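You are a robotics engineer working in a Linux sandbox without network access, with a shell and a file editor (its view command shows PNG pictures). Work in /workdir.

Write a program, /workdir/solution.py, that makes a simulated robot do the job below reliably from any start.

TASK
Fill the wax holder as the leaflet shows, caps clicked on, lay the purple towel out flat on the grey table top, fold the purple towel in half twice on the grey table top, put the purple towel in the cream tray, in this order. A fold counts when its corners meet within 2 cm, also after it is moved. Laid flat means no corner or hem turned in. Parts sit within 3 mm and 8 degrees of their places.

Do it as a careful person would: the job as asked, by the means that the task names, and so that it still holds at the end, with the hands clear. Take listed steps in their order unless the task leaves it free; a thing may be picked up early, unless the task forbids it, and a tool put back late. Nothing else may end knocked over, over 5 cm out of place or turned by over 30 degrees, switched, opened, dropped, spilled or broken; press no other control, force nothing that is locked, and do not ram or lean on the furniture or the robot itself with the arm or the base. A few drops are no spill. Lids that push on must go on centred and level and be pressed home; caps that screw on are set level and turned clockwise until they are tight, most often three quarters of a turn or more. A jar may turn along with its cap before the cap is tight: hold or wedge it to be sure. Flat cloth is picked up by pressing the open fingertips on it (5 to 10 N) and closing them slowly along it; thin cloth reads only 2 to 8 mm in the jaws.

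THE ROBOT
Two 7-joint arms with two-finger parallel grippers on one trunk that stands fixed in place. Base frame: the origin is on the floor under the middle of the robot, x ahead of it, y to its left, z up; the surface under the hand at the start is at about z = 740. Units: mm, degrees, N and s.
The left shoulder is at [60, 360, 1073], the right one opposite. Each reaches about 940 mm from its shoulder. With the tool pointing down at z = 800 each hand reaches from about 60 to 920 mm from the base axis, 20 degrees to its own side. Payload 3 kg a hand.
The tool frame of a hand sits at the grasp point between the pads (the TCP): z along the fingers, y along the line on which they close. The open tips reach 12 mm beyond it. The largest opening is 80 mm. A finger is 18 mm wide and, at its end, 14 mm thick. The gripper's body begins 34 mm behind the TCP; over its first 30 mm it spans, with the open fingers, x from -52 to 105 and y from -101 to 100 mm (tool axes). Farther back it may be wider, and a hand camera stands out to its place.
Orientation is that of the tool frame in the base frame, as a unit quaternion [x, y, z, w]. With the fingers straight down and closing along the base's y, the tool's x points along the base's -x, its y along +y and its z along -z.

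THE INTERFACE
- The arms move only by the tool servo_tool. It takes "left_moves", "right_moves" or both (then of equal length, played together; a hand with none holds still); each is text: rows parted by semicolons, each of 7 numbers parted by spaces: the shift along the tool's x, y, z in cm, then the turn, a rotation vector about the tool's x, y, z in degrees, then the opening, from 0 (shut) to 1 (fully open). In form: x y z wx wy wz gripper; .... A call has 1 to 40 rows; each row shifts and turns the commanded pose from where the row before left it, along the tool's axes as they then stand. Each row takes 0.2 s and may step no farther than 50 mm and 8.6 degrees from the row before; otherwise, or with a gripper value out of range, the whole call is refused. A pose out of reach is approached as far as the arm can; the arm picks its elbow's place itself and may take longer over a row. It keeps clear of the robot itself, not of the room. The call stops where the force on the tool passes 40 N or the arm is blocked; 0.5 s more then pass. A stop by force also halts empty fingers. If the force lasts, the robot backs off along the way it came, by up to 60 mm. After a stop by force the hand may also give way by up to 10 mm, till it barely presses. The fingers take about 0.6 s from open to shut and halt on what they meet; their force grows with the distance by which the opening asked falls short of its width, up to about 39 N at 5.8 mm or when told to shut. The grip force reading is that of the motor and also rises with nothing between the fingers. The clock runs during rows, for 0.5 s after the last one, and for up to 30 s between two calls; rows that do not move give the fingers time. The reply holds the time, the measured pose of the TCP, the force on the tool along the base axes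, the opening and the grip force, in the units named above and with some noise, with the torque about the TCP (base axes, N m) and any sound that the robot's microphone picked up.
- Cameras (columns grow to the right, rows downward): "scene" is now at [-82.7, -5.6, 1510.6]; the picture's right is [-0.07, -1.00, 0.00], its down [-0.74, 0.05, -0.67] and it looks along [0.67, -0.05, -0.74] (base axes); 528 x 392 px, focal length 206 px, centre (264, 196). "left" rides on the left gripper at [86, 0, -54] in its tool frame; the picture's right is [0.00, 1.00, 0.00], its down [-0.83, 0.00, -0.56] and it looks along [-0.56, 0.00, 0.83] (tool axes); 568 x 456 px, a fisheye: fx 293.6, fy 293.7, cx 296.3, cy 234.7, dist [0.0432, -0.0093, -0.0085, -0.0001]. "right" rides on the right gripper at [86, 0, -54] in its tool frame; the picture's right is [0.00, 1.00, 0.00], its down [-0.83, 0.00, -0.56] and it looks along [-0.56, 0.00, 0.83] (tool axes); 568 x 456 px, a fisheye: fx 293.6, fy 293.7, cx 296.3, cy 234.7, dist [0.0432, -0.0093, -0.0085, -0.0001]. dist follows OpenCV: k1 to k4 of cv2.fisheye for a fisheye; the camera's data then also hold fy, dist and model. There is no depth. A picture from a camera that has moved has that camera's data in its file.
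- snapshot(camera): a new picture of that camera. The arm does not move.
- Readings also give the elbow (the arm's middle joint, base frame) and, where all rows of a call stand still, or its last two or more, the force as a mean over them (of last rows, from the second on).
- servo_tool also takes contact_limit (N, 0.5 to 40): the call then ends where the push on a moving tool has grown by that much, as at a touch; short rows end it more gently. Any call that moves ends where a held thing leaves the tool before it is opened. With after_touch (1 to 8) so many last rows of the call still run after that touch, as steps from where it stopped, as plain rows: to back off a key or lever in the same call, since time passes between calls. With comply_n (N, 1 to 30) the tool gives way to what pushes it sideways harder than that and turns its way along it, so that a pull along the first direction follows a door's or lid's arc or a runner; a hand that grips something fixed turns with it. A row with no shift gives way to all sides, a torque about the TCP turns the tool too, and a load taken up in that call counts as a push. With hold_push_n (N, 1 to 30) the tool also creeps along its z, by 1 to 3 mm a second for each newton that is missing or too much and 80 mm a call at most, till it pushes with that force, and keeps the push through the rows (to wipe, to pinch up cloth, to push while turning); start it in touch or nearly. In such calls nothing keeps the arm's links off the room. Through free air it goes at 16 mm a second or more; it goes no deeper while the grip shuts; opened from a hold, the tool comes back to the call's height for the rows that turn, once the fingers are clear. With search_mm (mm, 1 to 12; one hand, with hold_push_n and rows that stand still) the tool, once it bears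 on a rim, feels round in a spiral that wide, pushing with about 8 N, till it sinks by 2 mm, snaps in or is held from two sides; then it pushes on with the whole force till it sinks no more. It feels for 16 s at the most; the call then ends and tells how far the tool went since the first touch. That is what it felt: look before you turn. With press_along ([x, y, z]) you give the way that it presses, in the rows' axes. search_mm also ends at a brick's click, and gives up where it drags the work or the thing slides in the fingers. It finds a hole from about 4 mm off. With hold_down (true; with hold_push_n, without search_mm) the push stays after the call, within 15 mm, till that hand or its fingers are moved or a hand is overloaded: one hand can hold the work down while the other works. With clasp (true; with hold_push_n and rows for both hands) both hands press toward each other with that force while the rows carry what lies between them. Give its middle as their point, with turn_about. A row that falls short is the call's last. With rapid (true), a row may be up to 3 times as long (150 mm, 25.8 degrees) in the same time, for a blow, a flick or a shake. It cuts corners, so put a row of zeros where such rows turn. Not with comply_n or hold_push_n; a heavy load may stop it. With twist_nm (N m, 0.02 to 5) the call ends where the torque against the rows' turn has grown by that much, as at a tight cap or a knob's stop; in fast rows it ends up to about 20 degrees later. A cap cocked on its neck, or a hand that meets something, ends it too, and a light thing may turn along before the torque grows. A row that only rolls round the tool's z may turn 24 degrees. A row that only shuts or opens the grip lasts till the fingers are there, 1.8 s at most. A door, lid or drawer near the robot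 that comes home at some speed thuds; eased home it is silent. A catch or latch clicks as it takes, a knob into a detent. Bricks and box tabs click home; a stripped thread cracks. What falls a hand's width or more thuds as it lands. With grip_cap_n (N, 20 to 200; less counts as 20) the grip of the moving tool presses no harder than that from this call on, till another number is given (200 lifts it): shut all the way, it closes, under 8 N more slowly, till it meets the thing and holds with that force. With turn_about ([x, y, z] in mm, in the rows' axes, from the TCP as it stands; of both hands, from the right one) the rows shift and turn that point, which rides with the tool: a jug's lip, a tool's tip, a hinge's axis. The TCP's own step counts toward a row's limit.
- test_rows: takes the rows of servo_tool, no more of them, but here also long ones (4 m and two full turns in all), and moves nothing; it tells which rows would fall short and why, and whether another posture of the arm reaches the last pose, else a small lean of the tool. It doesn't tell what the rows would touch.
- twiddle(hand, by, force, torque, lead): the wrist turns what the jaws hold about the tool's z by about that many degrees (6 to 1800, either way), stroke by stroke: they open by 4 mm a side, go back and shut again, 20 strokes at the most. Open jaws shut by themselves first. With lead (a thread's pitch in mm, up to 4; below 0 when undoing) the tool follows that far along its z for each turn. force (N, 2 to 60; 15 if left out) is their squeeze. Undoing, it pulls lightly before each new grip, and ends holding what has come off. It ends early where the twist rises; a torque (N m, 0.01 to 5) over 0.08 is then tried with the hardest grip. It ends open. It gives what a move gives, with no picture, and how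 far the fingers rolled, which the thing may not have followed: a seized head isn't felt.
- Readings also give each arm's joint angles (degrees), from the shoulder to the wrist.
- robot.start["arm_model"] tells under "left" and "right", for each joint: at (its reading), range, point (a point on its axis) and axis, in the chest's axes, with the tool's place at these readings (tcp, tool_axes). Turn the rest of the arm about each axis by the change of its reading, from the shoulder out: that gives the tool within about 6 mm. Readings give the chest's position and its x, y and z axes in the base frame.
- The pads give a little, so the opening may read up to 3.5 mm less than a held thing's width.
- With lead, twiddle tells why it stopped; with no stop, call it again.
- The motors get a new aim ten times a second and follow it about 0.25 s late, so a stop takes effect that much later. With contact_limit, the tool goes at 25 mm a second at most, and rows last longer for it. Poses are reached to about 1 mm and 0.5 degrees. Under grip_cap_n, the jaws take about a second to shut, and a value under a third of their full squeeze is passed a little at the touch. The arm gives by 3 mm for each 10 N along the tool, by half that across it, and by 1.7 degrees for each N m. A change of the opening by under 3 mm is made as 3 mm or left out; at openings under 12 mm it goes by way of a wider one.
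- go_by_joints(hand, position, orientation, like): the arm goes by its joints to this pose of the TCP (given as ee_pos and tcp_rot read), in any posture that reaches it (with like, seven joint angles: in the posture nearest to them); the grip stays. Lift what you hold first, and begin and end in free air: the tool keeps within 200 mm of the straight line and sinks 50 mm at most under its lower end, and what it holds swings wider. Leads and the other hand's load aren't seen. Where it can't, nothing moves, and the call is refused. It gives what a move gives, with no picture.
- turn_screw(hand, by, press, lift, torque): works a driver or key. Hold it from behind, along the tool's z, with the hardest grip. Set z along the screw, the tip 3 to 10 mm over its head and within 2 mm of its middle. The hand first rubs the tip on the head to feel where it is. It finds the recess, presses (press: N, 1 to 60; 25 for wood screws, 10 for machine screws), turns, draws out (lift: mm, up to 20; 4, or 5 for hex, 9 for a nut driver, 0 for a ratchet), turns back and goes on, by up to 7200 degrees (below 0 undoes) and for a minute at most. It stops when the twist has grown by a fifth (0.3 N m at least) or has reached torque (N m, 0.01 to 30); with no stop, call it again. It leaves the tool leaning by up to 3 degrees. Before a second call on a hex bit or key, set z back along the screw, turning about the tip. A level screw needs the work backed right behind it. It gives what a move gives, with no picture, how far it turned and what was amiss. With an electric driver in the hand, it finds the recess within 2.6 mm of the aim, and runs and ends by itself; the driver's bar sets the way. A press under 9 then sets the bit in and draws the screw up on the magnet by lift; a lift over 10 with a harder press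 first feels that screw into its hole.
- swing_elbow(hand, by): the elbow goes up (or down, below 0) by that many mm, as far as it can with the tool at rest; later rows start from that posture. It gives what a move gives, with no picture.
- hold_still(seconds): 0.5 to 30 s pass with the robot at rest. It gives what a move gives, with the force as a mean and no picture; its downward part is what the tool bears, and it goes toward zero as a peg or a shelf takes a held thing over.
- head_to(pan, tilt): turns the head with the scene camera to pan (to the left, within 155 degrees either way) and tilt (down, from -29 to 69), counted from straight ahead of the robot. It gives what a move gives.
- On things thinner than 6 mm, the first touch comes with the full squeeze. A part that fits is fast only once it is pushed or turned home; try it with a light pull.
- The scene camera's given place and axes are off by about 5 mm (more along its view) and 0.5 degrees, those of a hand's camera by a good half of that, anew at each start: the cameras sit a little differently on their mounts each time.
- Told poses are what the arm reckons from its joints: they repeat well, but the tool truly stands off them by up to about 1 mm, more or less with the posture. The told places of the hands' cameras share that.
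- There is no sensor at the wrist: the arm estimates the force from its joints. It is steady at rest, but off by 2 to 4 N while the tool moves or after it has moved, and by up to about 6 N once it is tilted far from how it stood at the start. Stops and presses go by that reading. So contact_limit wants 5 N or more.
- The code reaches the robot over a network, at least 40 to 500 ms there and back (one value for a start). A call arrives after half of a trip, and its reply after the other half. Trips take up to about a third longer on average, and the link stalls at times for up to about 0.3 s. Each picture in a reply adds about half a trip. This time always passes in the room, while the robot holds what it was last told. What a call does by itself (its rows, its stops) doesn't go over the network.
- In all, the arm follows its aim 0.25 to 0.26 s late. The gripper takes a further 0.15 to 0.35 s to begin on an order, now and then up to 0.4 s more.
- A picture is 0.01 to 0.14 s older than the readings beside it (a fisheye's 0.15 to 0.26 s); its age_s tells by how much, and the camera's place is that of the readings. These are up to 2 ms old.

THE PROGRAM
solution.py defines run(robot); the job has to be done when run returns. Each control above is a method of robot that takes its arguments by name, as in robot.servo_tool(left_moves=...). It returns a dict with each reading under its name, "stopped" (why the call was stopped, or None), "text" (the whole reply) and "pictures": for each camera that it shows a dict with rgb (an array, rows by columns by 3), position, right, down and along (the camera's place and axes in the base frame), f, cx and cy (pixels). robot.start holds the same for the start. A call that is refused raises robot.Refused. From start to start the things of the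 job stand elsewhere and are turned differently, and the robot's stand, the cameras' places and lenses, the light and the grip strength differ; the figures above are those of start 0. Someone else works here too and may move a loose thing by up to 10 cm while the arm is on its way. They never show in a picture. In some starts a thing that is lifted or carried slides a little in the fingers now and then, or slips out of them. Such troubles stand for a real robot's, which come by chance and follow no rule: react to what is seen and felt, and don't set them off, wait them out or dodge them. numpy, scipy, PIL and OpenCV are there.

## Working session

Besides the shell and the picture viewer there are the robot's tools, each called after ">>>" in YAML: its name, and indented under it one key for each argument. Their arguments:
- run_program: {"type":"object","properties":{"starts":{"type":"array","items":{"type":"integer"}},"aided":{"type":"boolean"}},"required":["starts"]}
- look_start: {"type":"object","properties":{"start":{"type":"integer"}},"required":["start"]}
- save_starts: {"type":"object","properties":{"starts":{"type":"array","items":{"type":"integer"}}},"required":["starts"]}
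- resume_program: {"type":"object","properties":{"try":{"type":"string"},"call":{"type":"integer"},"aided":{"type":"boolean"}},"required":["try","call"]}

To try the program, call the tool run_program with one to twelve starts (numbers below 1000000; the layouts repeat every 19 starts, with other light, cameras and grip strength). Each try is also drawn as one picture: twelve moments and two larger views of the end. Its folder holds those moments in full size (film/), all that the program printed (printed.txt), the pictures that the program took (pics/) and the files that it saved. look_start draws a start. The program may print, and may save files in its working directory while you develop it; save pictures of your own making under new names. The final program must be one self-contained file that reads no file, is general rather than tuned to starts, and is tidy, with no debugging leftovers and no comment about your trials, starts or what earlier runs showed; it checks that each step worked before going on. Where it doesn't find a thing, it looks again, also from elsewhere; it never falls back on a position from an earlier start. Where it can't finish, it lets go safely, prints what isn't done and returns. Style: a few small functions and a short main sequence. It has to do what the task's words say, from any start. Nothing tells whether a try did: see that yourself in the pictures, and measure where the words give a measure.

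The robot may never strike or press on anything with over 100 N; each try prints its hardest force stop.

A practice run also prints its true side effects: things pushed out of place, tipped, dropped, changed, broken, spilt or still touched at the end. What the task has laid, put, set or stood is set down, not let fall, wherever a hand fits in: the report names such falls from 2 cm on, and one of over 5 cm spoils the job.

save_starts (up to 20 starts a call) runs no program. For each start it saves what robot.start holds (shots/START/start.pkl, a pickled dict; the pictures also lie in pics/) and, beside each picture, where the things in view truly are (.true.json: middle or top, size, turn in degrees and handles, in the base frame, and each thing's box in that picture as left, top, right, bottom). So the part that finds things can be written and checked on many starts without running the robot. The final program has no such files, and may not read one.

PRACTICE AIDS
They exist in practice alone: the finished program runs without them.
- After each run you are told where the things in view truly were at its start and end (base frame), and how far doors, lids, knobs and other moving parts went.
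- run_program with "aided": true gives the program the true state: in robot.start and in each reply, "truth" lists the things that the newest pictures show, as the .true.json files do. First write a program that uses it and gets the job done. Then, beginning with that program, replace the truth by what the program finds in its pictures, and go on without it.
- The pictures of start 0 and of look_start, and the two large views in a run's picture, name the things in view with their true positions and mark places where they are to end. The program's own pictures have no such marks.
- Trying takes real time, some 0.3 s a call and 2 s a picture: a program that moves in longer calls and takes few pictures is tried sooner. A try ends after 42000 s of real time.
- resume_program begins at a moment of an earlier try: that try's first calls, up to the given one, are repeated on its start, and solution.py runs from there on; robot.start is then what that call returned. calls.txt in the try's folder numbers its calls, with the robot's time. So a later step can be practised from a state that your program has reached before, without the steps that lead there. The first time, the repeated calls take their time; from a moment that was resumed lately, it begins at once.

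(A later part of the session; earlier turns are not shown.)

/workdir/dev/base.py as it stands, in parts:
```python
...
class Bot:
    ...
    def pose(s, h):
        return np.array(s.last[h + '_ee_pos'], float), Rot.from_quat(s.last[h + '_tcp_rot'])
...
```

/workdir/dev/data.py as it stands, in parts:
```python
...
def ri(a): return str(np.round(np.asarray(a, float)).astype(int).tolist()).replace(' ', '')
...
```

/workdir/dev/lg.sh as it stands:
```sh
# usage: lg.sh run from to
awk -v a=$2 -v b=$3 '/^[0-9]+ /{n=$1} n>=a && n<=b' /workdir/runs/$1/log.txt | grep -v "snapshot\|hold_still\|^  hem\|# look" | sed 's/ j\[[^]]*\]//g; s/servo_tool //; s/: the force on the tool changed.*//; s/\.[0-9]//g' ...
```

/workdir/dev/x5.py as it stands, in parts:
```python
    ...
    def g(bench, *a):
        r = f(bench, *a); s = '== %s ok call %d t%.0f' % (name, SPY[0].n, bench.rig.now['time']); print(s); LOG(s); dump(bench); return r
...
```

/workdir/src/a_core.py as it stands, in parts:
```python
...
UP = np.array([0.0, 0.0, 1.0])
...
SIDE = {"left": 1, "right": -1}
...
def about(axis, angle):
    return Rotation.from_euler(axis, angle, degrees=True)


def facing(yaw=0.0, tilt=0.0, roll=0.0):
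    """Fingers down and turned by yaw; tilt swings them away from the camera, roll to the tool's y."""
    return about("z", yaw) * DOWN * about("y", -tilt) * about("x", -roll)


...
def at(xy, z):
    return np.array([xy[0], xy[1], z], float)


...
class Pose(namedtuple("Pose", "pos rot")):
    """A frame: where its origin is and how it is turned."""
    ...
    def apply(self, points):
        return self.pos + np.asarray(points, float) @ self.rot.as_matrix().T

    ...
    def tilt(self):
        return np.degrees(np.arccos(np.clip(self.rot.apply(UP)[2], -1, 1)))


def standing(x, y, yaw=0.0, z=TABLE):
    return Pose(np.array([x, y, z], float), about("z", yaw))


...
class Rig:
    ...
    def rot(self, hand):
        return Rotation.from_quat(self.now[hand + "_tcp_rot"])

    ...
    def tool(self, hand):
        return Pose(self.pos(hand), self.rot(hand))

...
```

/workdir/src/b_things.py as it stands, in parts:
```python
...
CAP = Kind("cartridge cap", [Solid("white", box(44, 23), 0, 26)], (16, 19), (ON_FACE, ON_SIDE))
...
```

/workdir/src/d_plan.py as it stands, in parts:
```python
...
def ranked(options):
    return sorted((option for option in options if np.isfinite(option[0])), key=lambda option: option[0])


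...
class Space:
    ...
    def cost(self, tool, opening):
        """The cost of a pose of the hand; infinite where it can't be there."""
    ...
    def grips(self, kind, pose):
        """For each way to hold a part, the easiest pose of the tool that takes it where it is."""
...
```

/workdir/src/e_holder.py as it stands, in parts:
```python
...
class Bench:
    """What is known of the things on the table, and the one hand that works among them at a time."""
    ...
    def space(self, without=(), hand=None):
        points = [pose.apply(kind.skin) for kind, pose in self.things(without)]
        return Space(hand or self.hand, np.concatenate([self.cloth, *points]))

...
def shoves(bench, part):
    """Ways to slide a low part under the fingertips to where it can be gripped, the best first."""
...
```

```bash
cd /workdir && ls runs/122_start439 | head -20; ls runs/122_start439/film | head -20; grep -n "slip\|SLID\|#" runs/122_start439/log.txt | grep -v "# look" | cut -c1-200 | tail -50
```

```text
calls.txt
d001.pkl
d002.pkl
d003.pkl
d004.pkl
d005.pkl
d006.pkl
d007.pkl
d008.pkl
d009.pkl
d010.pkl
d011.pkl
d012.pkl
d013.pkl
d014.pkl
d015.pkl
d016.pkl
d017.pkl
d018.pkl
d019.pkl
00_0s.png
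01_28s.png
02_74s.png
03_97s.png
04_123s.png
05_188s.png
06_256s.png
07_337s.png
08_436s.png
09_541s.png
10_712s.png
11_848s.png
510:   # fit oil bottle -> [298.8,353.5,743.2] y-103 t0 d[-0.3,1.1,-2.8] sc 0.57 n66
511:   # on_its_seat 0.0s True
512:   # put_down 26.3s 
513:   # best_hand 0.5s (np.float64(61.422080883877385), 'right')
517:   # choose_grip 9.5s talc cap c9 [616.4,130.2,755.2] y-163 t175 side 0
522:   # fit talc cap -> [615.9,131.2,740.0] y2 t0 d[-0.5,1.0,0.0] sc 0.80 n74
523:   # fit talc cap -> [615.9,131.2,740.0] y2 t0 d[-0.5,1.0,0.0] sc 0.80 n74
529:   # fit talc cap -> [616.0,131.2,739.8] y3 t0 d[-0.1,0.5,-0.2] sc 0.53 n65
530:   # pick_up 21.5s 
531:   # best_hand 0.7s (np.float64(61.422080883877385), 'right')
537:   # slide_of 0.1s [-0.0,-0.0,0.2]
538:   # fit holder -> [315.5,310.9,740.0] y-102 t0 d[-1.0,-0.6,0.0] sc 0.75 n198
539:   # fit talc shaker -> [282.6,281.2,746.0] y-102 t0 d[-0.1,0.2,0.0] sc 0.26 n70
544:   # fit holder -> [315.1,311.4,740.0] y-102 t0 d[-0.4,0.5,0.0] sc 0.76 n166
545:   # fit talc shaker -> [282.3,281.7,746.0] y-102 t0 d[-0.1,0.2,0.0] sc 0.19 n47
549:   # press 3.5s True
550:   # lower_in 11.3s 
557:   # fit talc cap -> [282.5,282.8,814.9] y-102 t0 d[0.1,1.4,-1.1] sc 0.86 n58
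558:   # on_its_seat 0.0s True
559:   # put_down 27.4s 
560:   # best_hand 0.1s (np.float64(39.43414919206427), 'left')
564:   # choose_grip 6.5s cartridge cap c38 [296.1,116.1,757.4] y105 t150 side 0
569:   # fit cartridge cap -> [296.2,116.3,740.0] y-75 t0 d[0.1,0.3,0.0] sc 0.97 n34
570:   # fit cartridge cap -> [296.3,116.1,740.0] y-75 t0 d[0.2,0.1,0.0] sc 0.95 n48
576:   # fit cartridge cap -> [296.8,116.3,740.1] y-75 t0 d[-0.1,-0.2,0.1] sc 0.90 n48
577:   # pick_up 15.7s 
578:   # best_hand 0.0s (np.float64(39.43414919206427), 'left')
582:   # put_down RAISED Surprise('the part slipped out')
623:   # search 0.6s leaflet [791.7,75.7,740.0] y-3 t0 sc 0.61
624:   # search 7.0s holder [315.3,311.1,740.0] y-102 t0 sc 0.65
625:   # search 1.4s cartridge cap [662.3,120.6,751.5] y93 t90 sc 0.95
626:   # search 1.1s cartridge cap [446.9,420.2,740.0] y-33 t0 sc 0.97
633:   # fit rim -> [446.9,420.1,766.0] y-33 t180 d[0.0,-0.1,0.0] sc 0.22 n34
634:   # best_hand 0.0s (np.float64(39.291495038598185), 'left')
636:   # choose_grip 2.2s cartridge cap c41 [446.9,420.2,757.5] y147 t145 side 0
641:   # fit cartridge cap -> [444.4,421.9,740.0] y-33 t0 d[-2.4,1.7,0.0] sc 0.75 n34
642:   # fit cartridge cap -> [447.2,420.0,740.0] y-33 t0 d[0.4,-0.2,0.0] sc 0.97 n48
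648:   # fit cartridge cap -> [447.8,420.3,739.9] y-33 t0 d[0.3,-0.1,-0.1] sc 0.98 n48
649:   # pick_up 11.1s 
650:   # best_hand 0.0s (np.float64(39.291495038598185), 'left')
654:   # put_down RAISED Surprise('the part slipped out')
695:   # search 0.6s leaflet [791.6,75.8,740.0] y-3 t0 sc 0.60
696:   # search 7.5s holder [315.5,311.1,740.0] y-102 t0 sc 0.65
697:   # search 1.4s cartridge cap [662.3,120.6,751.5] y93 t90 sc 0.96
698:   # search 1.1s cartridge cap [415.8,350.5,751.5] y-21 t90 sc 0.80
703:   # fit rim -> [415.6,350.5,751.5] y-21 t90 d[-0.2,0.0,0.0] sc 0.02 n34
708:   # fit rim -> [407.5,326.9,751.5] y-21 t90 d[1.1,0.6,0.0] sc 0.22 n34
709:   # best_hand 0.0s (np.float64(39.197662279708155), 'left')
710:   # choose_grip RAISED Failed("the cartridge cap can't be reached")
711:   # pick_up RAISED Failed("the cartridge cap can't be reached")
```

```bash
cd /workdir && cat dev/b.sh; cat dev/x23.py; ls dev; cat dev/t.sh
```

```text
cd /workdir; cat src/a_core.py src/b_things.py src/c_vision.py src/d_plan.py src/e_*.py src/f_*.py src/g_*.py dev/hook.py dev/truthy.py dev/run1.py "$@" 2>/dev/null > solution.py; python3 -c "import solution"
trace('find_open_end', lambda a, r: ps(a[1].pose), True); trace('shove', loud=True)
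_pu = pick_up
def pick_up(bench, part):
    print(' pick', part.kind.name, ps(part.pose), 'call', SPY[0].n); _pu(bench, part)
_survey = survey
def survey(bench, thorough=False, calibrate=False):
    import glob
    if calibrate:
        for f in sorted(glob.glob('../102_start338/d0[0-2]*.pkl')): d = pickle.load(open(f, 'rb')); bench.rig.mount[d[0]][:] = d[6]
        for p in bench.parts[:4]: p.placed = True
        bench.holder = standing(488, 533, 6)
    _survey(bench, thorough)
def calibrate_right(bench): pass
a.png
att.py
b.png
b.sh
base.py
cc.py
cl.py
cyc.py
data.py
drop.py
dry.py
e1.py
e10.py
e11.py
e12.py
e13.py
e14.py
e15.py
e16.py
e17.py
e18.py
e2.py
e3.py
e4.py
e5.py
e6.py
e7.py
e8.py
e9.py
ed.py
f1d.py
f1e.py
f1s.py
f2e.py
fallen.py
fl.py
folds.pkl
geo.py
groups.pkl
groups.py
hook.py
last.py
layouts.py
lg.sh
m1.py
m2.py
m3.py
m4.py
m5.py
main1.py
main2.py
ov.sh
ovp.py
own.py
p1.py
p2.py
p3.py
p4.py
p5.py
pk.py
reg.py
run1.py
sc0.png
sc10.png
sheet.py
show.py
sq.py
t.sh
tc.pkl
tc.py
tc2.py
tc3.py
tips.py
top.py
tr.py
trs.py
truthy.py
tw.py
v1.py
v2.py
v3.py
v4.py
x1.py
x10.py
x11.py
x12.py
x13.py
x14.py
x15.py
x16.py
x17.py
x18.py
x19.py
x2.py
x20.py
x21.py
x22.py
x23.py
x24.py
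x25.py
x26.py
x27.py
x28.py
x29.py
x3.py
x30.py
x4.py
x5.py
x6.py
x7.py
x8.py
x9.py
zoom.py
cd /workdir; cat src/a_core.py src/b_things.py src/c_vision.py src/d_plan.py src/e_*.py src/f_*.py src/g_*.py dev/data.py dev/truthy.py ${1:-/tmp/m.py} 2>/dev/null > /tmp/t_$$.py; [ $# -gt 0 ] && shift; OMP_NUM_THREADS=1 OPENBLAS_NUM_THREADS=1 python3 /tmp/t_$$.py "$@"
```

```bash
cd /workdir && sed -n 574,582p runs/122_start439/log.txt | cut -c1-330; sed -n 645,654p runs/122_start439/log.txt | cut -c1-330; grep -n "slipped" runs/122_start439/log.txt; ls runs/122_start439 | grep -v pkl; cat dev/truthy.py | head -60
```

```text
337 snapshot {'camera': 'left'} tNone 
   # look d079
   # fit cartridge cap -> [296.8,116.3,740.1] y-75 t0 d[-0.1,-0.2,0.1] sc 0.90 n48
   # pick_up 15.7s 
   # best_hand 0.0s (np.float64(39.43414919206427), 'left')
338 test_rows {} tNone ['every row is in reach']
339 servo_tool {} | l n39 [356.1,111.7,945.2] F[-2.6,-1.2,2.8] w0.0/28.5 j[20,-6,24,143,-8,62,-4] t671.6 ['heard: thud', 'stopped in row 13 (left hand): the held thing left the tool; the commanded pose is now the measured one']
340 hold_still {'seconds': 3} t675.2 []
   # put_down RAISED Surprise('the part slipped out')
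382 hold_still {'seconds': 0.5} t759.1 []
383 snapshot {'camera': 'left'} tNone 
   # look d092
   # fit cartridge cap -> [447.8,420.3,739.9] y-33 t0 d[0.3,-0.1,-0.1] sc 0.98 n48
   # pick_up 11.1s 
   # best_hand 0.0s (np.float64(39.291495038598185), 'left')
384 test_rows {} tNone ['every row is in reach']
385 servo_tool {} | l n33 [447.3,421.1,878.6] F[-0.8,-0.7,1.8] w0.0/26.9 j[-2,10,0,137,-21,65,-20] t760.9 ['stopped in row 4 (left hand): the held thing left the tool; the commanded pose is now the measured one']
386 hold_still {'seconds': 3} t764.5 []
   # put_down RAISED Surprise('the part slipped out')
90:   # put_down RAISED Surprise('the part slipped out')
221:   # put_down RAISED Surprise('the part slipped out')
582:   # put_down RAISED Surprise('the part slipped out')
654:   # put_down RAISED Surprise('the part slipped out')
calls.txt
film
film.png
log.txt
pics
printed.txt
solution.py
NAMES = {YELLOW: 'yellow wax cartridge', PINK: 'pink wax cartridge', TALC: 'blue talc shaker', OIL: 'green oil bottle', TALC_CAP: 'talc cap', CAP: 'cartridge cap', HOLDER: 'wooden holder', LEAFLET: 'waxing leaflet', TRAY: 'cream tray'}
def tpose(t): return standing(t['centre'][0], t['centre'][1], t['yaw'] + (90 if t['name'] in ('waxing leaflet', 'cream tray') else 0), t['foot_top_z'][0])
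def leaflet_pts(t): return tpose(t).apply(LEAFLET.skin)
def views_of(D, mount): return [View(d[1], Pose(d[3], Rotation.from_quat(d[4])), d[5], mount) for d in D]
def truths(D):
    T = {}
    for d in D:
        for t in d[2]:
            if 'size' in t and 'centre' in t: T[t['name'], tuple(np.round(np.array(t['centre']) / 10))] = t
    return list(T.values())
def draw(view, things, scale=1):
    im = cv2.resize(view.rgb.clip(0, 255).astype(np.uint8), None, fx=scale, fy=scale, interpolation=cv2.INTER_CUBIC)
    for kind, pose in things:
        for s in kind.solids:
            marks, out = outline_in(view, s, pose, things)
            for p, o in zip((view.project(pose.apply(marks)) + .5) * scale - .5, out):
                cv2.line(im, tuple(np.round(p).astype(int).tolist()), tuple(np.round(p + 2 * o).astype(int).tolist()), (255, 0, 0), 1)
    return im[::-1, ::-1]
```

```bash
cd /workdir && for f in runs/1[12]?_start*/log.txt; do grep -B1 -A0 "hold_still.*\|slipped" $f | grep -B2 "slipped" | grep -i "servo" | sed 's/ j\[[^]]*\]//g' | cut -c1-260 | sed "s|^|$(basename $(dirname $f)) |"; done | head -70
```

```text
110_start359 162 servo_tool {} | l n13 [585.4,518.5,925.9] F[-0.5,0.4,-1.3] w0.0/16.7 t257.1 ['heard: thud', 'stopped in row 6 (left hand): the held thing left the tool; the commanded pose is now the measured one']
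112_start362 125 servo_tool {} | l n23 [602.5,152.6,916.6] F[-1.1,0.6,0.2] w0.0/22.4 t264.9 ['stopped in row 4 (left hand): the held thing left the tool; the commanded pose is now the measured one']
112_start372 73 servo_tool {} | l n14 [631.1,234.0,945.1] F[-0.5,-0.9,1.3] w0.0/21.9 t150.9 ['stopped in row 4 (left hand): the held thing left the tool; the commanded pose is now the measured one']
112_start372 295 servo_tool {} | l n28 [645.9,281.0,941.8] F[1.7,1.4,1.7] w0.0/21.3 t602.0 ['heard: thud', 'stopped in row 16 (left hand): the held thing left the tool; the commanded pose is now the measured one']
112_start372 413 servo_tool {} | l n19 [700.9,598.3,865.9] F[-0.2,0.0,-0.3] w0.0/21.4 t882.2 ['stopped in row 4 (left hand): the held thing left the tool; the commanded pose is now the measured one']
114_start383 73 servo_tool {} | l n21 [573.9,416.1,996.1] F[0.2,0.4,-0.6] w0.0/29.4 t149.1 ['stopped in row 5 (left hand): the held thing left the tool; the commanded pose is now the measured one']
114_start388 119 servo_tool {} | l n20 [672.8,454.8,999.5] F[0.1,0.1,-0.1] w0.0/28.3 t244.5 ['heard: thud', 'stopped in row 10 (left hand): the held thing left the tool; the commanded pose is now the measured one']
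114_start389 73 servo_tool {} | l n15 [757.2,412.0,1004.4] F[0.2,-1.2,2.3] w0.0/28.3 t151.2 ['heard: thud', 'stopped in row 7 (left hand): the held thing left the tool; the commanded pose is now the measured one']
114_start389 209 servo_tool {} | l n20 [785.7,431.2,981.6] F[-0.5,0.7,1.1] w0.0/25.3 t474.0 ['heard: thud', 'stopped in row 8 (left hand): the held thing left the tool; the commanded pose is now the measured one']
114_start389 252 servo_tool {} | l n25 [836.7,436.7,918.1] F[-0.5,-1.6,2.0] w0.0/28.5 t577.5 ['stopped in row 4 (left hand): the held thing left the tool; the commanded pose is now the measured one']
114_start392 51 servo_tool {} | l n13 [567.7,313.1,947.9] F[-1.2,0.4,-1.1] w0.0/16.0 t96.6 ['stopped in row 4 (left hand): the held thing left the tool; the commanded pose is now the measured one']
114_start392 122 servo_tool {} | l n1 [483.3,196.0,873.4] F[-1.7,-0.4,4.4] w9.9/20.4 t226.0 []
114_start393 227 servo_tool {} | l n22 [724.8,408.2,870.2] F[0.6,1.5,-1.5] w0.0/16.3 t364.5 ['stopped in row 4 (left hand): the held thing left the tool; the commanded pose is now the measured one']
114_start395 117 servo_tool {} | l n24 [513.2,451.6,998.7] F[0.5,-0.1,-0.1] w0.0/25.8 t246.1 ['heard: thud', 'stopped in row 19 (left hand): the held thing left the tool; the commanded pose is now the measured one']
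115_start393 73 servo_tool {} | l n12 [624.4,200.8,930.4] F[0.2,2.0,0.0] w0.0/18.2 t133.9 ['stopped in row 4 (left hand): the held thing left the tool; the commanded pose is now the measured one']
115_start410 51 servo_tool {} | l n27 [857.6,294.5,937.6] F[0.1,-1.1,-1.2] w0.0/16.6 t115.0 ['stopped in row 4 (left hand): the held thing left the tool; the commanded pose is now the measured one']
115_start410 271 servo_tool {} | l n24 [707.6,590.9,925.2] F[-0.1,0.7,1.3] w2.7/0.0 t533.8 ['heard: thud', 'stopped in row 24 (left hand): the held thing left the tool; the commanded pose is now the measured one']
116_start415 213 servo_tool {} | l n24 [650.8,283.9,927.9] F[1.5,0.3,0.3] w0.0/23.4 t442.5 ['heard: thud', 'stopped in row 10 (left hand): the held thing left the tool; the commanded pose is now the measured one']
116_start415 259 servo_tool {} | l n39 [663.9,281.5,967.0] F[1.2,-0.7,1.0] w33.3/0.0 t545.2 ['heard: thud', 'stopped in row 13 (left hand): the held thing left the tool; the commanded pose is now the measured one']
116_start416 162 servo_tool {} | l n13 [585.7,520.1,902.4] F[1.4,-1.4,-0.6] w0.0/16.6 t266.8 ['stopped in row 5 (left hand): the held thing left the tool; the commanded pose is now the measured one']
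116_start416 209 servo_tool {} | l n21 [449.6,591.6,941.3] F[-1.7,-1.5,-1.8] w15.4/0.1 t366.0 ['heard: thud', 'stopped in row 18 (left hand): the held thing left the tool; the commanded pose is now the measured one']
116_start420 253 servo_tool {} | l n39 [388.7,183.1,945.0] F[0.1,0.1,1.5] w0.0/19.9 t449.1 ['heard: thud', 'stopped in row 20 (left hand): the held thing left the tool; the commanded pose is now the measured one']
116_start420 328 servo_tool {} | l n30 [673.9,324.0,946.7] F[1.8,2.2,3.2] w0.5/0.0 t599.5 ['heard: thud', 'stopped in row 7 (left hand): the held thing left the tool; the commanded pose is now the measured one']
116_start420 412 servo_tool {} | l n9 [578.0,455.2,787.1] F[2.4,0.1,0.5] w0.0/0.1 t790.4 ['stopped in row 9 (left hand): the held thing left the tool; the commanded pose is now the measured one']
116_start422 80 servo_tool {} | l n18 [570.5,329.9,1001.6] F[-0.9,1.2,0.5] w0.0/25.6 t203.9 ['heard: thud', 'stopped in row 13 (left hand): the held thing left the tool; the commanded pose is now the measured one']
120_start429 51 servo_tool {} | l n27 [840.5,295.0,1009.3] F[-2.2,-0.3,1.3] w0.0/29.4 t113.8 ['heard: thud', 'stopped in row 7 (left hand): the held thing left the tool; the commanded pose is now the measured one']
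120_start429 129 servo_tool {} | l n27 [810.6,132.7,864.5] F[-0.6,0.5,0.7] w0.0/32.6 t308.9 ['stopped in row 4 (left hand): the held thing left the tool; the commanded pose is now the measured one']
120_start429 201 servo_tool {} | l n11 [673.0,661.0,869.1] F[-1.1,-0.3,0.6] w0.0/32.4 t479.2 ['stopped in row 4 (left hand): the held thing left the tool; the commanded pose is now the measured one']
120_start429 295 servo_tool {} | l n14 [623.0,256.7,1002.3] F[-1.1,0.4,0.8] w0.0/32.4 t674.8 ['heard: thud', 'stopped in row 7 (left hand): the held thing left the tool; the commanded pose is now the measured one']
120_start429 536 servo_tool {} | l n13 [708.7,591.1,864.7] F[-1.3,0.9,1.2] w0.0/28.3 t1182.6 ['heard: thud', 'stopped in row 11 (left hand): the held thing left the tool; the commanded pose is now the measured one']
120_start430 162 servo_tool {} | l n20 [629.0,409.1,929.1] F[1.4,-0.8,-0.1] w26.5/0.1 t254.3 ['heard: thud', 'stopped in row 18 (left hand): the held thing left the tool; the commanded pose is now the measured one']
120_start433 188 servo_tool {} | l n20 [448.1,422.7,926.6] F[0.7,1.1,0.4] w0.0/18.4 t342.2 ['heard: thud', 'stopped in row 15 (left hand): the held thing left the tool; the commanded pose is now the measured one']
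122_start437 153 servo_tool {} | l n16 [750.5,357.6,927.2] F[1.6,-0.3,-0.8] w0.0/28.5 t287.1 ['stopped in row 3 (left hand): the held thing left the tool; the commanded pose is now the measured one']
122_start437 196 servo_tool {} | l n30 [684.0,359.5,1006.7] F[1.0,-1.9,-0.4] w0.0/32.2 t376.5 ['heard: thud', 'stopped in row 9 (left hand): the held thing left the tool; the commanded pose is now the measured one']
122_start439 51 servo_tool {} | l n25 [580.1,11.8,934.3] F[-1.9,0.4,1.3] w0.0/27.6 t105.4 ['stopped in row 4 (left hand): the held thing left the tool; the commanded pose is now the measured one']
122_start439 131 servo_tool {} | l n31 [454.3,331.0,1023.3] F[-0.3,0.5,0.4] w0.0/28.7 t302.8 ['heard: thud', 'stopped in row 28 (left hand): the held thing left the tool; the commanded pose is now the measured one']
122_start439 339 servo_tool {} | l n39 [356.1,111.7,945.2] F[-2.6,-1.2,2.8] w0.0/28.5 t671.6 ['heard: thud', 'stopped in row 13 (left hand): the held thing left the tool; the commanded pose is now the measured one']
122_start439 385 servo_tool {} | l n33 [447.3,421.1,878.6] F[-0.8,-0.7,1.8] w0.0/26.9 t760.9 ['stopped in row 4 (left hand): the held thing left the tool; the commanded pose is now the measured one']
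122_start441 103 servo_tool {} | l n13 [576.4,199.2,1008.7] F[0.3,-0.5,0.5] w0.0/31.4 t220.3 ['heard: thud', 'stopped in row 10 (left hand): the held thing left the tool; the commanded pose is now the measured one']
122_start441 220 servo_tool {} | l n19 [639.4,435.1,935.9] F[-0.5,1.9,-0.7] w0.0/32.0 t462.8 ['stopped in row 4 (left hand): the held thing left the tool; the commanded pose is now the measured one']
122_start443 85 servo_tool {} | l n22 [444.1,262.0,1004.3] F[-0.8,0.7,1.0] w0.0/30.4 t180.4 ['heard: thud', 'stopped in row 13 (left hand): the held thing left the tool; the commanded pose is now the measured one']
122_start443 214 servo_tool {} | l n29 [527.5,128.2,967.9] F[-1.5,0.9,-2.0] w0.0/27.3 t494.0 ['heard: thud', 'stopped in row 21 (left hand): the held thing left the tool; the commanded pose is now the measured one']
122_start443 382 servo_tool {} | r n34 [618.6,-91.0,997.7] F[1.1,2.3,-0.1] w32.9/0.0 t872.4 ['heard: thud', 'stopped in row 9 (right hand): the held thing left the tool; the commanded pose is now the measured one']
122_start444 164 servo_tool {} | l n14 [628.5,244.2,927.8] F[-1.9,-0.5,-0.2] w33.9/0.1 t285.8 ['heard: thud', 'stopped in row 14 (left hand): the held thing left the tool; the commanded pose is now the measured one']
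122_start445 53 servo_tool {} | l n14 [761.4,199.4,954.1] F[-0.8,-0.5,-1.0] w0.0/24.3 t137.4 ['stopped in row 4 (left hand): the held thing left the tool; the commanded pose is now the measured one']
122_start446 51 servo_tool {} | l n16 [757.8,288.8,949.3] F[-0.5,1.5,2.4] w0.0/15.5 t114.8 ['stopped in row 4 (left hand): the held thing left the tool; the commanded pose is now the measured one']
```

```bash
cd /workdir && cat dev/data.py; grep -n "def leaning" -A16 src/*.py; grep -n "def room_on_table" -A22 src/c_vision.py; grep -n "def room_at" -A6 src/*.py; cat dev/fallen.py | head -60
```

```text
import glob, pickle, json, sys
from PIL import Image
def load_run(folder):
    return [pickle.load(open(f, 'rb')) for f in sorted(glob.glob(folder + '/d[0-9][0-9][0-9].pkl'))]
def sheet(ims, out='dev/a.png', cols=3):
    H = max(i.shape[0] for i in ims); W = max(i.shape[1] for i in ims); rows = -(-len(ims) // cols)
    S = np.zeros((H * rows, W * cols, 3), np.uint8)
    for k, im in enumerate(ims):
        if im.ndim == 2: im = np.dstack([im] * 3)
        S[k // cols * H:k // cols * H + im.shape[0], k % cols * W:k % cols * W + im.shape[1]] = im
    Image.fromarray(S).save(out)
def layout(s):
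    T = []
    for f in glob.glob('shots/%d/pics/*.true.json' % s) + glob.glob('shots/%d/*.true.json' % s):
        j = json.load(open(f)); T += j if isinstance(j, list) else j.get('things', j.get('truth', []))
    out = {}
    for t in T:
        if 'centre' in t and 'size' in t: out[t['name'], tuple(np.round(np.array(t['centre']) / 10))] = t
    return list(out.values())
def state_of(folder):
    st = pickle.load(open(folder + '/state.pkl', 'rb')); b = Bench(None)
    P = lambda p: Pose(p[0], Rotation.from_quat(p[1]))
    b.corner = np.array([st[0], 600.]) if np.ndim(st[0]) == 0 else st[0]; b.holder, b.leaflet, b.tray = map(P, st[1:4])
    for p in b.parts: p.placed = p.snapped = True
    return b
def ri(a): return str(np.round(np.asarray(a, float)).astype(int).tolist()).replace(' ', '')
def outline_of(folder, k, height=4):
    D = [pickle.load(open(folder + '/d%03d.pkl' % i, 'rb')) for i in (k - 1, k)]
    V = [views_of([d], d[6])[0] for d in D]; t = [t for d in D for t in d[2] if 'towel' in t['name']][-1]
    return towel_outline(V, np.array(t['centre'][:2], float), height), np.array(t['own_corners']), V
src/f_towel.py:13:def leaning(hand, pos, rot, most=55):
src/f_towel.py-14-    """A pose of the tool, leant ahead or back as little as lets the arm reach it with ease."""
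src/f_towel.py-15-    poses = [(abs(angle), Pose(pos, about("y", angle) * rot)) for angle in sorted(range(-most, most + 1, 5), key=abs)]
src/f_towel.py-16-    return min(poses, key=lambda pose: 1.5 * pose[0] + strain(hand, pose[1]))[1]
src/f_towel.py-17-
src/f_towel.py-18-
src/f_towel.py-19-def lane_of(bench):
src/f_towel.py-20-    """The right and left bounds of the free stretch of table between the tray and the holder."""
src/f_towel.py-21-    return bench.tray.apply(TRAY.skin)[:, 1].max(), bench.holder.apply(HOLDER.skin)[:, 1].min()
src/f_towel.py-22-
src/f_towel.py-23-
src/f_towel.py-24-def tray_frame(bench):
src/f_towel.py-25-    """The tray's frame, with x to the right, where the folded towel's open side goes, and y ahead, where its hems go."""
src/f_towel.py-26-    return bench.tray * standing(0, 0, -90, 0)
src/f_towel.py-27-
src/f_towel.py-28-
src/f_towel.py-29-def from_tray(bench, points):
251:def room_on_table(corner, things):
252-    """For each cell of the grid, how far it is from the table's edges and from the things."""
253-    area = (abs(GRID - corner - TABLE_SIZE * [0.5, -0.5]) < TABLE_SIZE / 2 + 10).all(2).astype(np.uint8)
254-    for kind, pose in things:
255-        cells = (pose.apply(kind.skin)[:, 1::-1] - GRID[0, 0, ::-1]) / CELL
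256-        cv2.fillConvexPoly(area, cv2.convexHull(np.round(cells).astype(np.int32)), 0)
257-    return ndimage.distance_transform_edt(area).astype(np.float32) * CELL
258-
259-
260-def room_at(room, points):
261-    return sample(room, (points[..., 1::-1] - GRID[0, 0, ::-1]) / CELL)
262-
263-
264-def search(views, kind, room, things=(), level=0, count=3, last_seen=None):
265-    """The best fit of a thing that rests at a level above the table, anywhere that there is room for it."""
266-    poses = [pose for rest in kind.rests for pose in guesses(views, kind, rest.raised(level), room, count)]
267-    poses += [last_seen] * bool(last_seen)
268-    fits = [fit(views, kind, pose, things, reaches=(12, 8, 4)) for pose in poses]
269-    fits = [found for found in fits if found.seen >= 20 and room_at(room, found.pose.apply([kind.middle])) > 5]
270-    fits = [fit(views, kind, found.pose, things, reaches=(6, 3, 2)) for found in sorted(fits, key=Fit.weight)[-4:]]
271-    return max(fits, key=Fit.weight, default=Fit(None, 0.0, 0))
src/c_vision.py:260:def room_at(room, points):
src/c_vision.py-261-    return sample(room, (points[..., 1::-1] - GRID[0, 0, ::-1]) / CELL)
src/c_vision.py-262-
src/c_vision.py-263-
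src/c_vision.py-264-def search(views, kind, room, things=(), level=0, count=3, last_seen=None):
src/c_vision.py-265-    """The best fit of a thing that rests at a level above the table, anywhere that there is room for it."""
src/c_vision.py-266-    poses = [pose for rest in kind.rests for pose in guesses(views, kind, rest.raised(level), room, count)]
def fallen_run(s):
    st = pickle.load(open('runs/048_start%d/state.pkl' % s, 'rb')); D = load_run('runs/048_start%d' % s)[st[6]:]
    V = views_of(D, st[4]['left']); b = Bench(None)
    P = lambda p: Pose(p[0], Rotation.from_quat(p[1]))
    b.corner = st[0]; b.holder, b.leaflet, b.tray = map(P, st[1:4])
    return b, V, [t for t in truths(D) if t['centre'][2] > 700]
```

View /workdir/runs/122_start439/film.png

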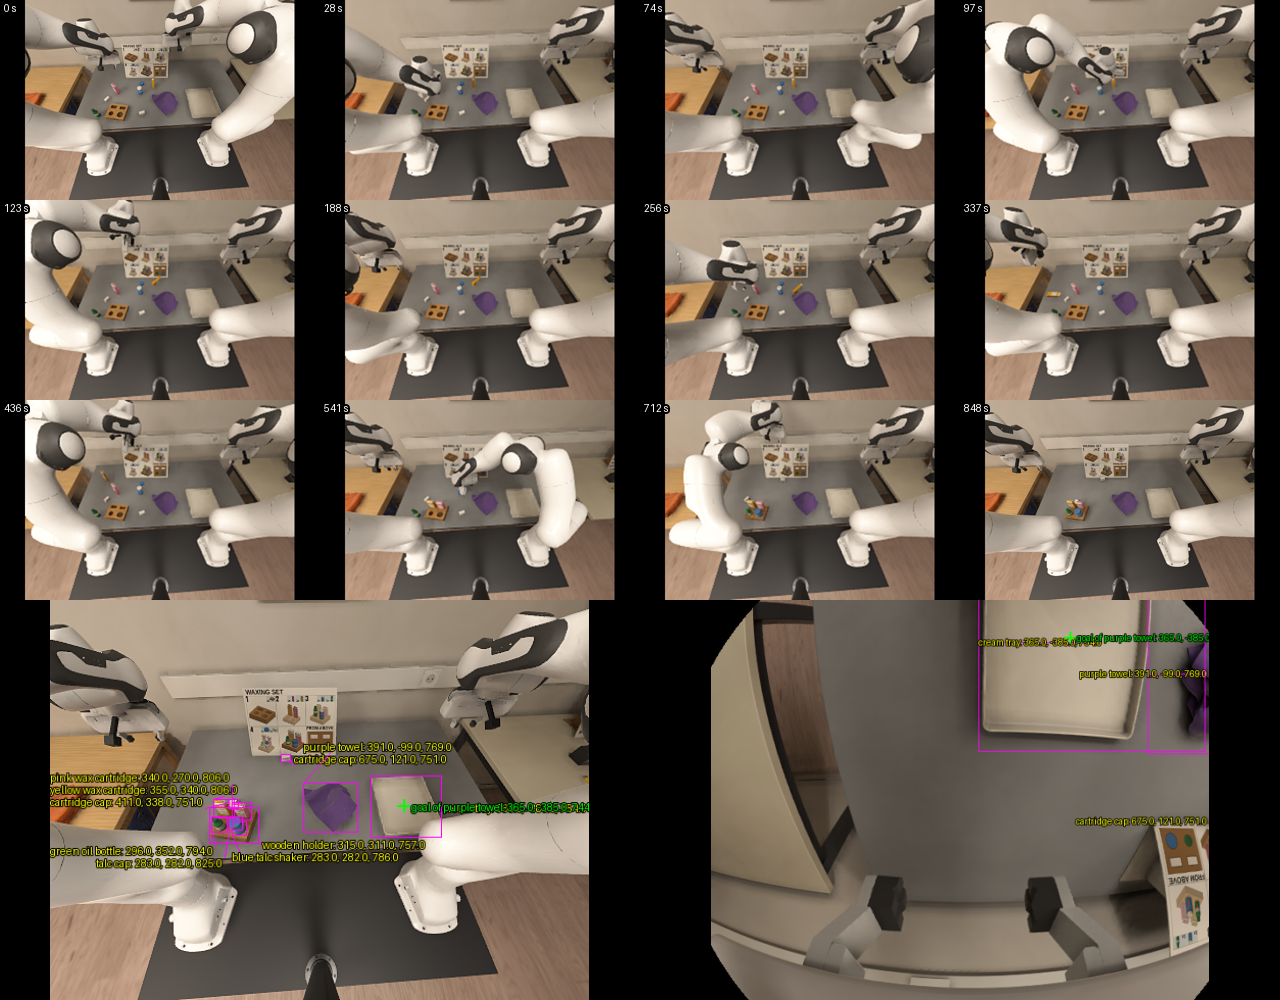

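```bash
cd /workdir && cat > /tmp/m.py <<'E'
b = Bench(None); b.corner = np.array([195., 600.]); b.holder = standing(315.5, 311.1, -102); b.leaflet = standing(791.6, 75.8, -3); b.tray = standing(365, -385, 0)
for p in b.parts[:5]: p.placed = p.snapped = True
def lie(x, y, yaw, k=1): return standing(x, y, yaw, 0) * CAP.rests[k]
b.parts[5].pose = lie(411.5, 338.7, 159); b.parts[6].pose = lie(675, 121, 93)
for part in b.parts[5:]:
    print(part.pose.pos, part.pose.rot.apply(UP))
    for hand in SIDE:
        print(hand, [(round(g.cost), round(g.tool.tilt())) for g in ranked(b.space([part], hand).grips(part.kind, part.pose))][:5])
    print([(round(c), h, ri(t.pos), round(t.tilt()), ri(s)) for c, h, t, s in shoves(b, part)][:5])
    points = part.pose.apply(part.kind.skin)
    top = at(part.pose.apply(part.kind.solids[0].corners.mean(0)), points[:, 2].max() + 12)
    for hand in SIDE:
        sp = b.space([part], hand)
        opts = ranked((sp.cost(Pose(top, about('z', d) * about('y', l) * about('z', -d) * facing(yaw)), 0), (d, l, yaw)) for d in range(0, 360, 45) for l in (0, 15, 30, 45) for yaw in range(0, 360, 30))
        print(hand, [(round(c), o) for c, o in opts[:8]])
E
sh dev/t.sh; grep -n "corner" runs/122_start439/log.txt | head -3
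```

```text
[406.84121666 326.56345446 751.5       ] [3.58367950e-01 9.33580426e-01 1.97758476e-16]
left []
right []
[]
left [(19, (0, 45, 330)), (22, (0, 45, 0)), (23, (315, 30, 180)), (23, (0, 30, 180)), (24, (45, 30, 210)), (25, (0, 15, 210)), (26, (315, 30, 210)), (26, (0, 45, 30))]
right [(20, (315, 30, 180)), (26, (315, 30, 150)), (29, (315, 30, 210)), (36, (315, 15, 210))]
[662.01781605 120.31963257 751.5       ] [9.98629535e-01 5.23359562e-02 2.22044605e-16]
left [(73, 135), (74, 140), (76, 140), (77, 135), (79, 145)]
right [(73, 135), (73, 140), (76, 140), (77, 135), (79, 145)]
[(-137, 'left', '[675,121,775]', 180, '[-119,107,0]'), (-136, 'right', '[675,121,775]', 175, '[-160,-8,0]'), (-136, 'right', '[675,121,775]', 175, '[-100,-5,0]'), (-136, 'left', '[675,121,775]', 180, '[-160,-8,0]'), (-136, 'right', '[675,121,775]', 175, '[-107,-119,0]')]
left [(5, (180, 15, 0)), (5, (135, 15, 0)), (6, (180, 45, 180)), (6, (225, 15, 0)), (7, (135, 30, 0)), (7, (225, 30, 0)), (8, (225, 15, 330)), (8, (180, 30, 210))]
right [(5, (180, 45, 180)), (6, (180, 15, 0)), (6, (225, 15, 0)), (7, (225, 30, 0)), (10, (180, 30, 30)), (10, (225, 15, 330)), (10, (180, 30, 60)), (10, (180, 30, 120))]
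```

```bash
cd /workdir && grep -n "#" runs/122_start443/log.txt | grep -v "# look\|# fit\|best_hand\|leaflet\|search.*holder" | cut -c1-150 | tail -48; W=200 sh dev/lg.sh 122_start443 440 480 | tail -30
```

```text
309:   # choose_grip 5.4s pink cartridge c7 [723.5,536.9,833.0] y-134 t175 side 0
322:   # pick_up 16.8s 
329:   # slide_of 0.2s [-0.0,-0.0,-0.8]
338:   # lower_in 9.7s 
346:   # on_its_seat 0.1s True
347:   # put_down 24.4s 
350:   # choose_grip 4.0s talc shaker c1 [366.4,534.0,800.0] y137 t180 side 0
363:   # pick_up 12.9s 
368:   # put_down RAISED Surprise('the part slipped out')
411:   # search 2.4s oil bottle [667.1,160.5,756.4] y93 t90 sc 0.64
412:   # search 2.6s talc shaker [484.3,160.7,762.0] y-64 t90 sc 0.91
413:   # search 1.1s cartridge cap [698.6,281.0,740.0] y-64 t0 sc 0.97
414:   # search 0.8s cartridge cap [570.5,267.7,740.0] y-17 t0 sc 0.98
415:   # search 0.5s talc cap [543.0,552.1,740.0] y-0 t0 sc 0.95
424:   # choose_grip RAISED Surprise('the talc shaker had to be moved')
425:   # pick_up RAISED Surprise('the talc shaker had to be moved')
468:   # search 2.5s oil bottle [667.0,160.3,756.4] y93 t90 sc 0.66
469:   # search 2.7s talc shaker [518.0,178.6,762.0] y-64 t90 sc 0.92
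470:   # search 1.2s cartridge cap [698.6,280.8,740.0] y-64 t0 sc 0.97
471:   # search 0.9s cartridge cap [570.5,267.6,740.0] y-17 t0 sc 0.97
472:   # search 0.6s talc cap [543.1,551.9,740.0] y-1 t0 sc 0.95
479:   # choose_grip RAISED Surprise('the talc shaker had to be moved')
480:   # pick_up RAISED Surprise('the talc shaker had to be moved')
525:   # search 2.7s oil bottle [667.1,160.4,756.4] y93 t90 sc 0.64
526:   # search 3.0s talc shaker [660.6,248.3,762.0] y-64 t90 sc 0.88
527:   # search 1.3s cartridge cap [698.6,280.9,740.0] y-64 t0 sc 0.97
528:   # search 0.9s cartridge cap [570.4,267.6,740.0] y-17 t0 sc 0.98
529:   # search 0.7s talc cap [543.0,551.9,740.0] y6 t0 sc 0.95
532:   # choose_grip 9.1s talc shaker c108 [627.9,232.2,762.0] y26 t165 side 0
545:   # pick_up 20.3s 
552:   # slide_of 0.2s [0.1,-0.0,0.1]
576:   # search 1.1s oil bottle [667.1,160.3,756.4] y93 t90 sc 0.68
577:   # search 1.3s talc shaker [682.1,-34.4,762.0] y-45 t90 sc 0.94
578:   # search 0.6s cartridge cap [570.5,267.6,740.0] y-17 t0 sc 0.99
579:   # search 0.5s cartridge cap [698.5,280.8,740.0] y-64 t0 sc 0.98
580:   # search 0.3s talc cap [543.2,551.7,740.0] y4 t0 sc 0.94
581:   # put_down 43.2s 
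604:   # choose_grip 25.7s talc shaker c102 [635.8,-81.4,762.0] y45 t135 side 0
618:   # pick_up 40.1s 
626:   # put_down RAISED Surprise('the part slipped out')
671:   # search 2.3s oil bottle [667.1,160.5,756.4] y93 t90 sc 0.65
672:   # search 2.5s talc shaker [686.0,-28.4,762.0] y-44 t90 sc 0.92
673:   # search 1.1s cartridge cap [698.6,280.9,740.0] y-64 t0 sc 0.97
674:   # search 0.8s cartridge cap [570.5,267.6,740.0] y-17 t0 sc 0.98
675:   # search 0.4s talc cap [543.1,551.9,740.0] y5 t0 sc 0.95
680:   # choose_grip 11.8s talc shaker c130 [627.9,-87.6,762.0] y46 t155 side 0
694:   # pick_up 24.8s 
699:   # put_down RAISED Failed('there is no place for the talc shaker')
```

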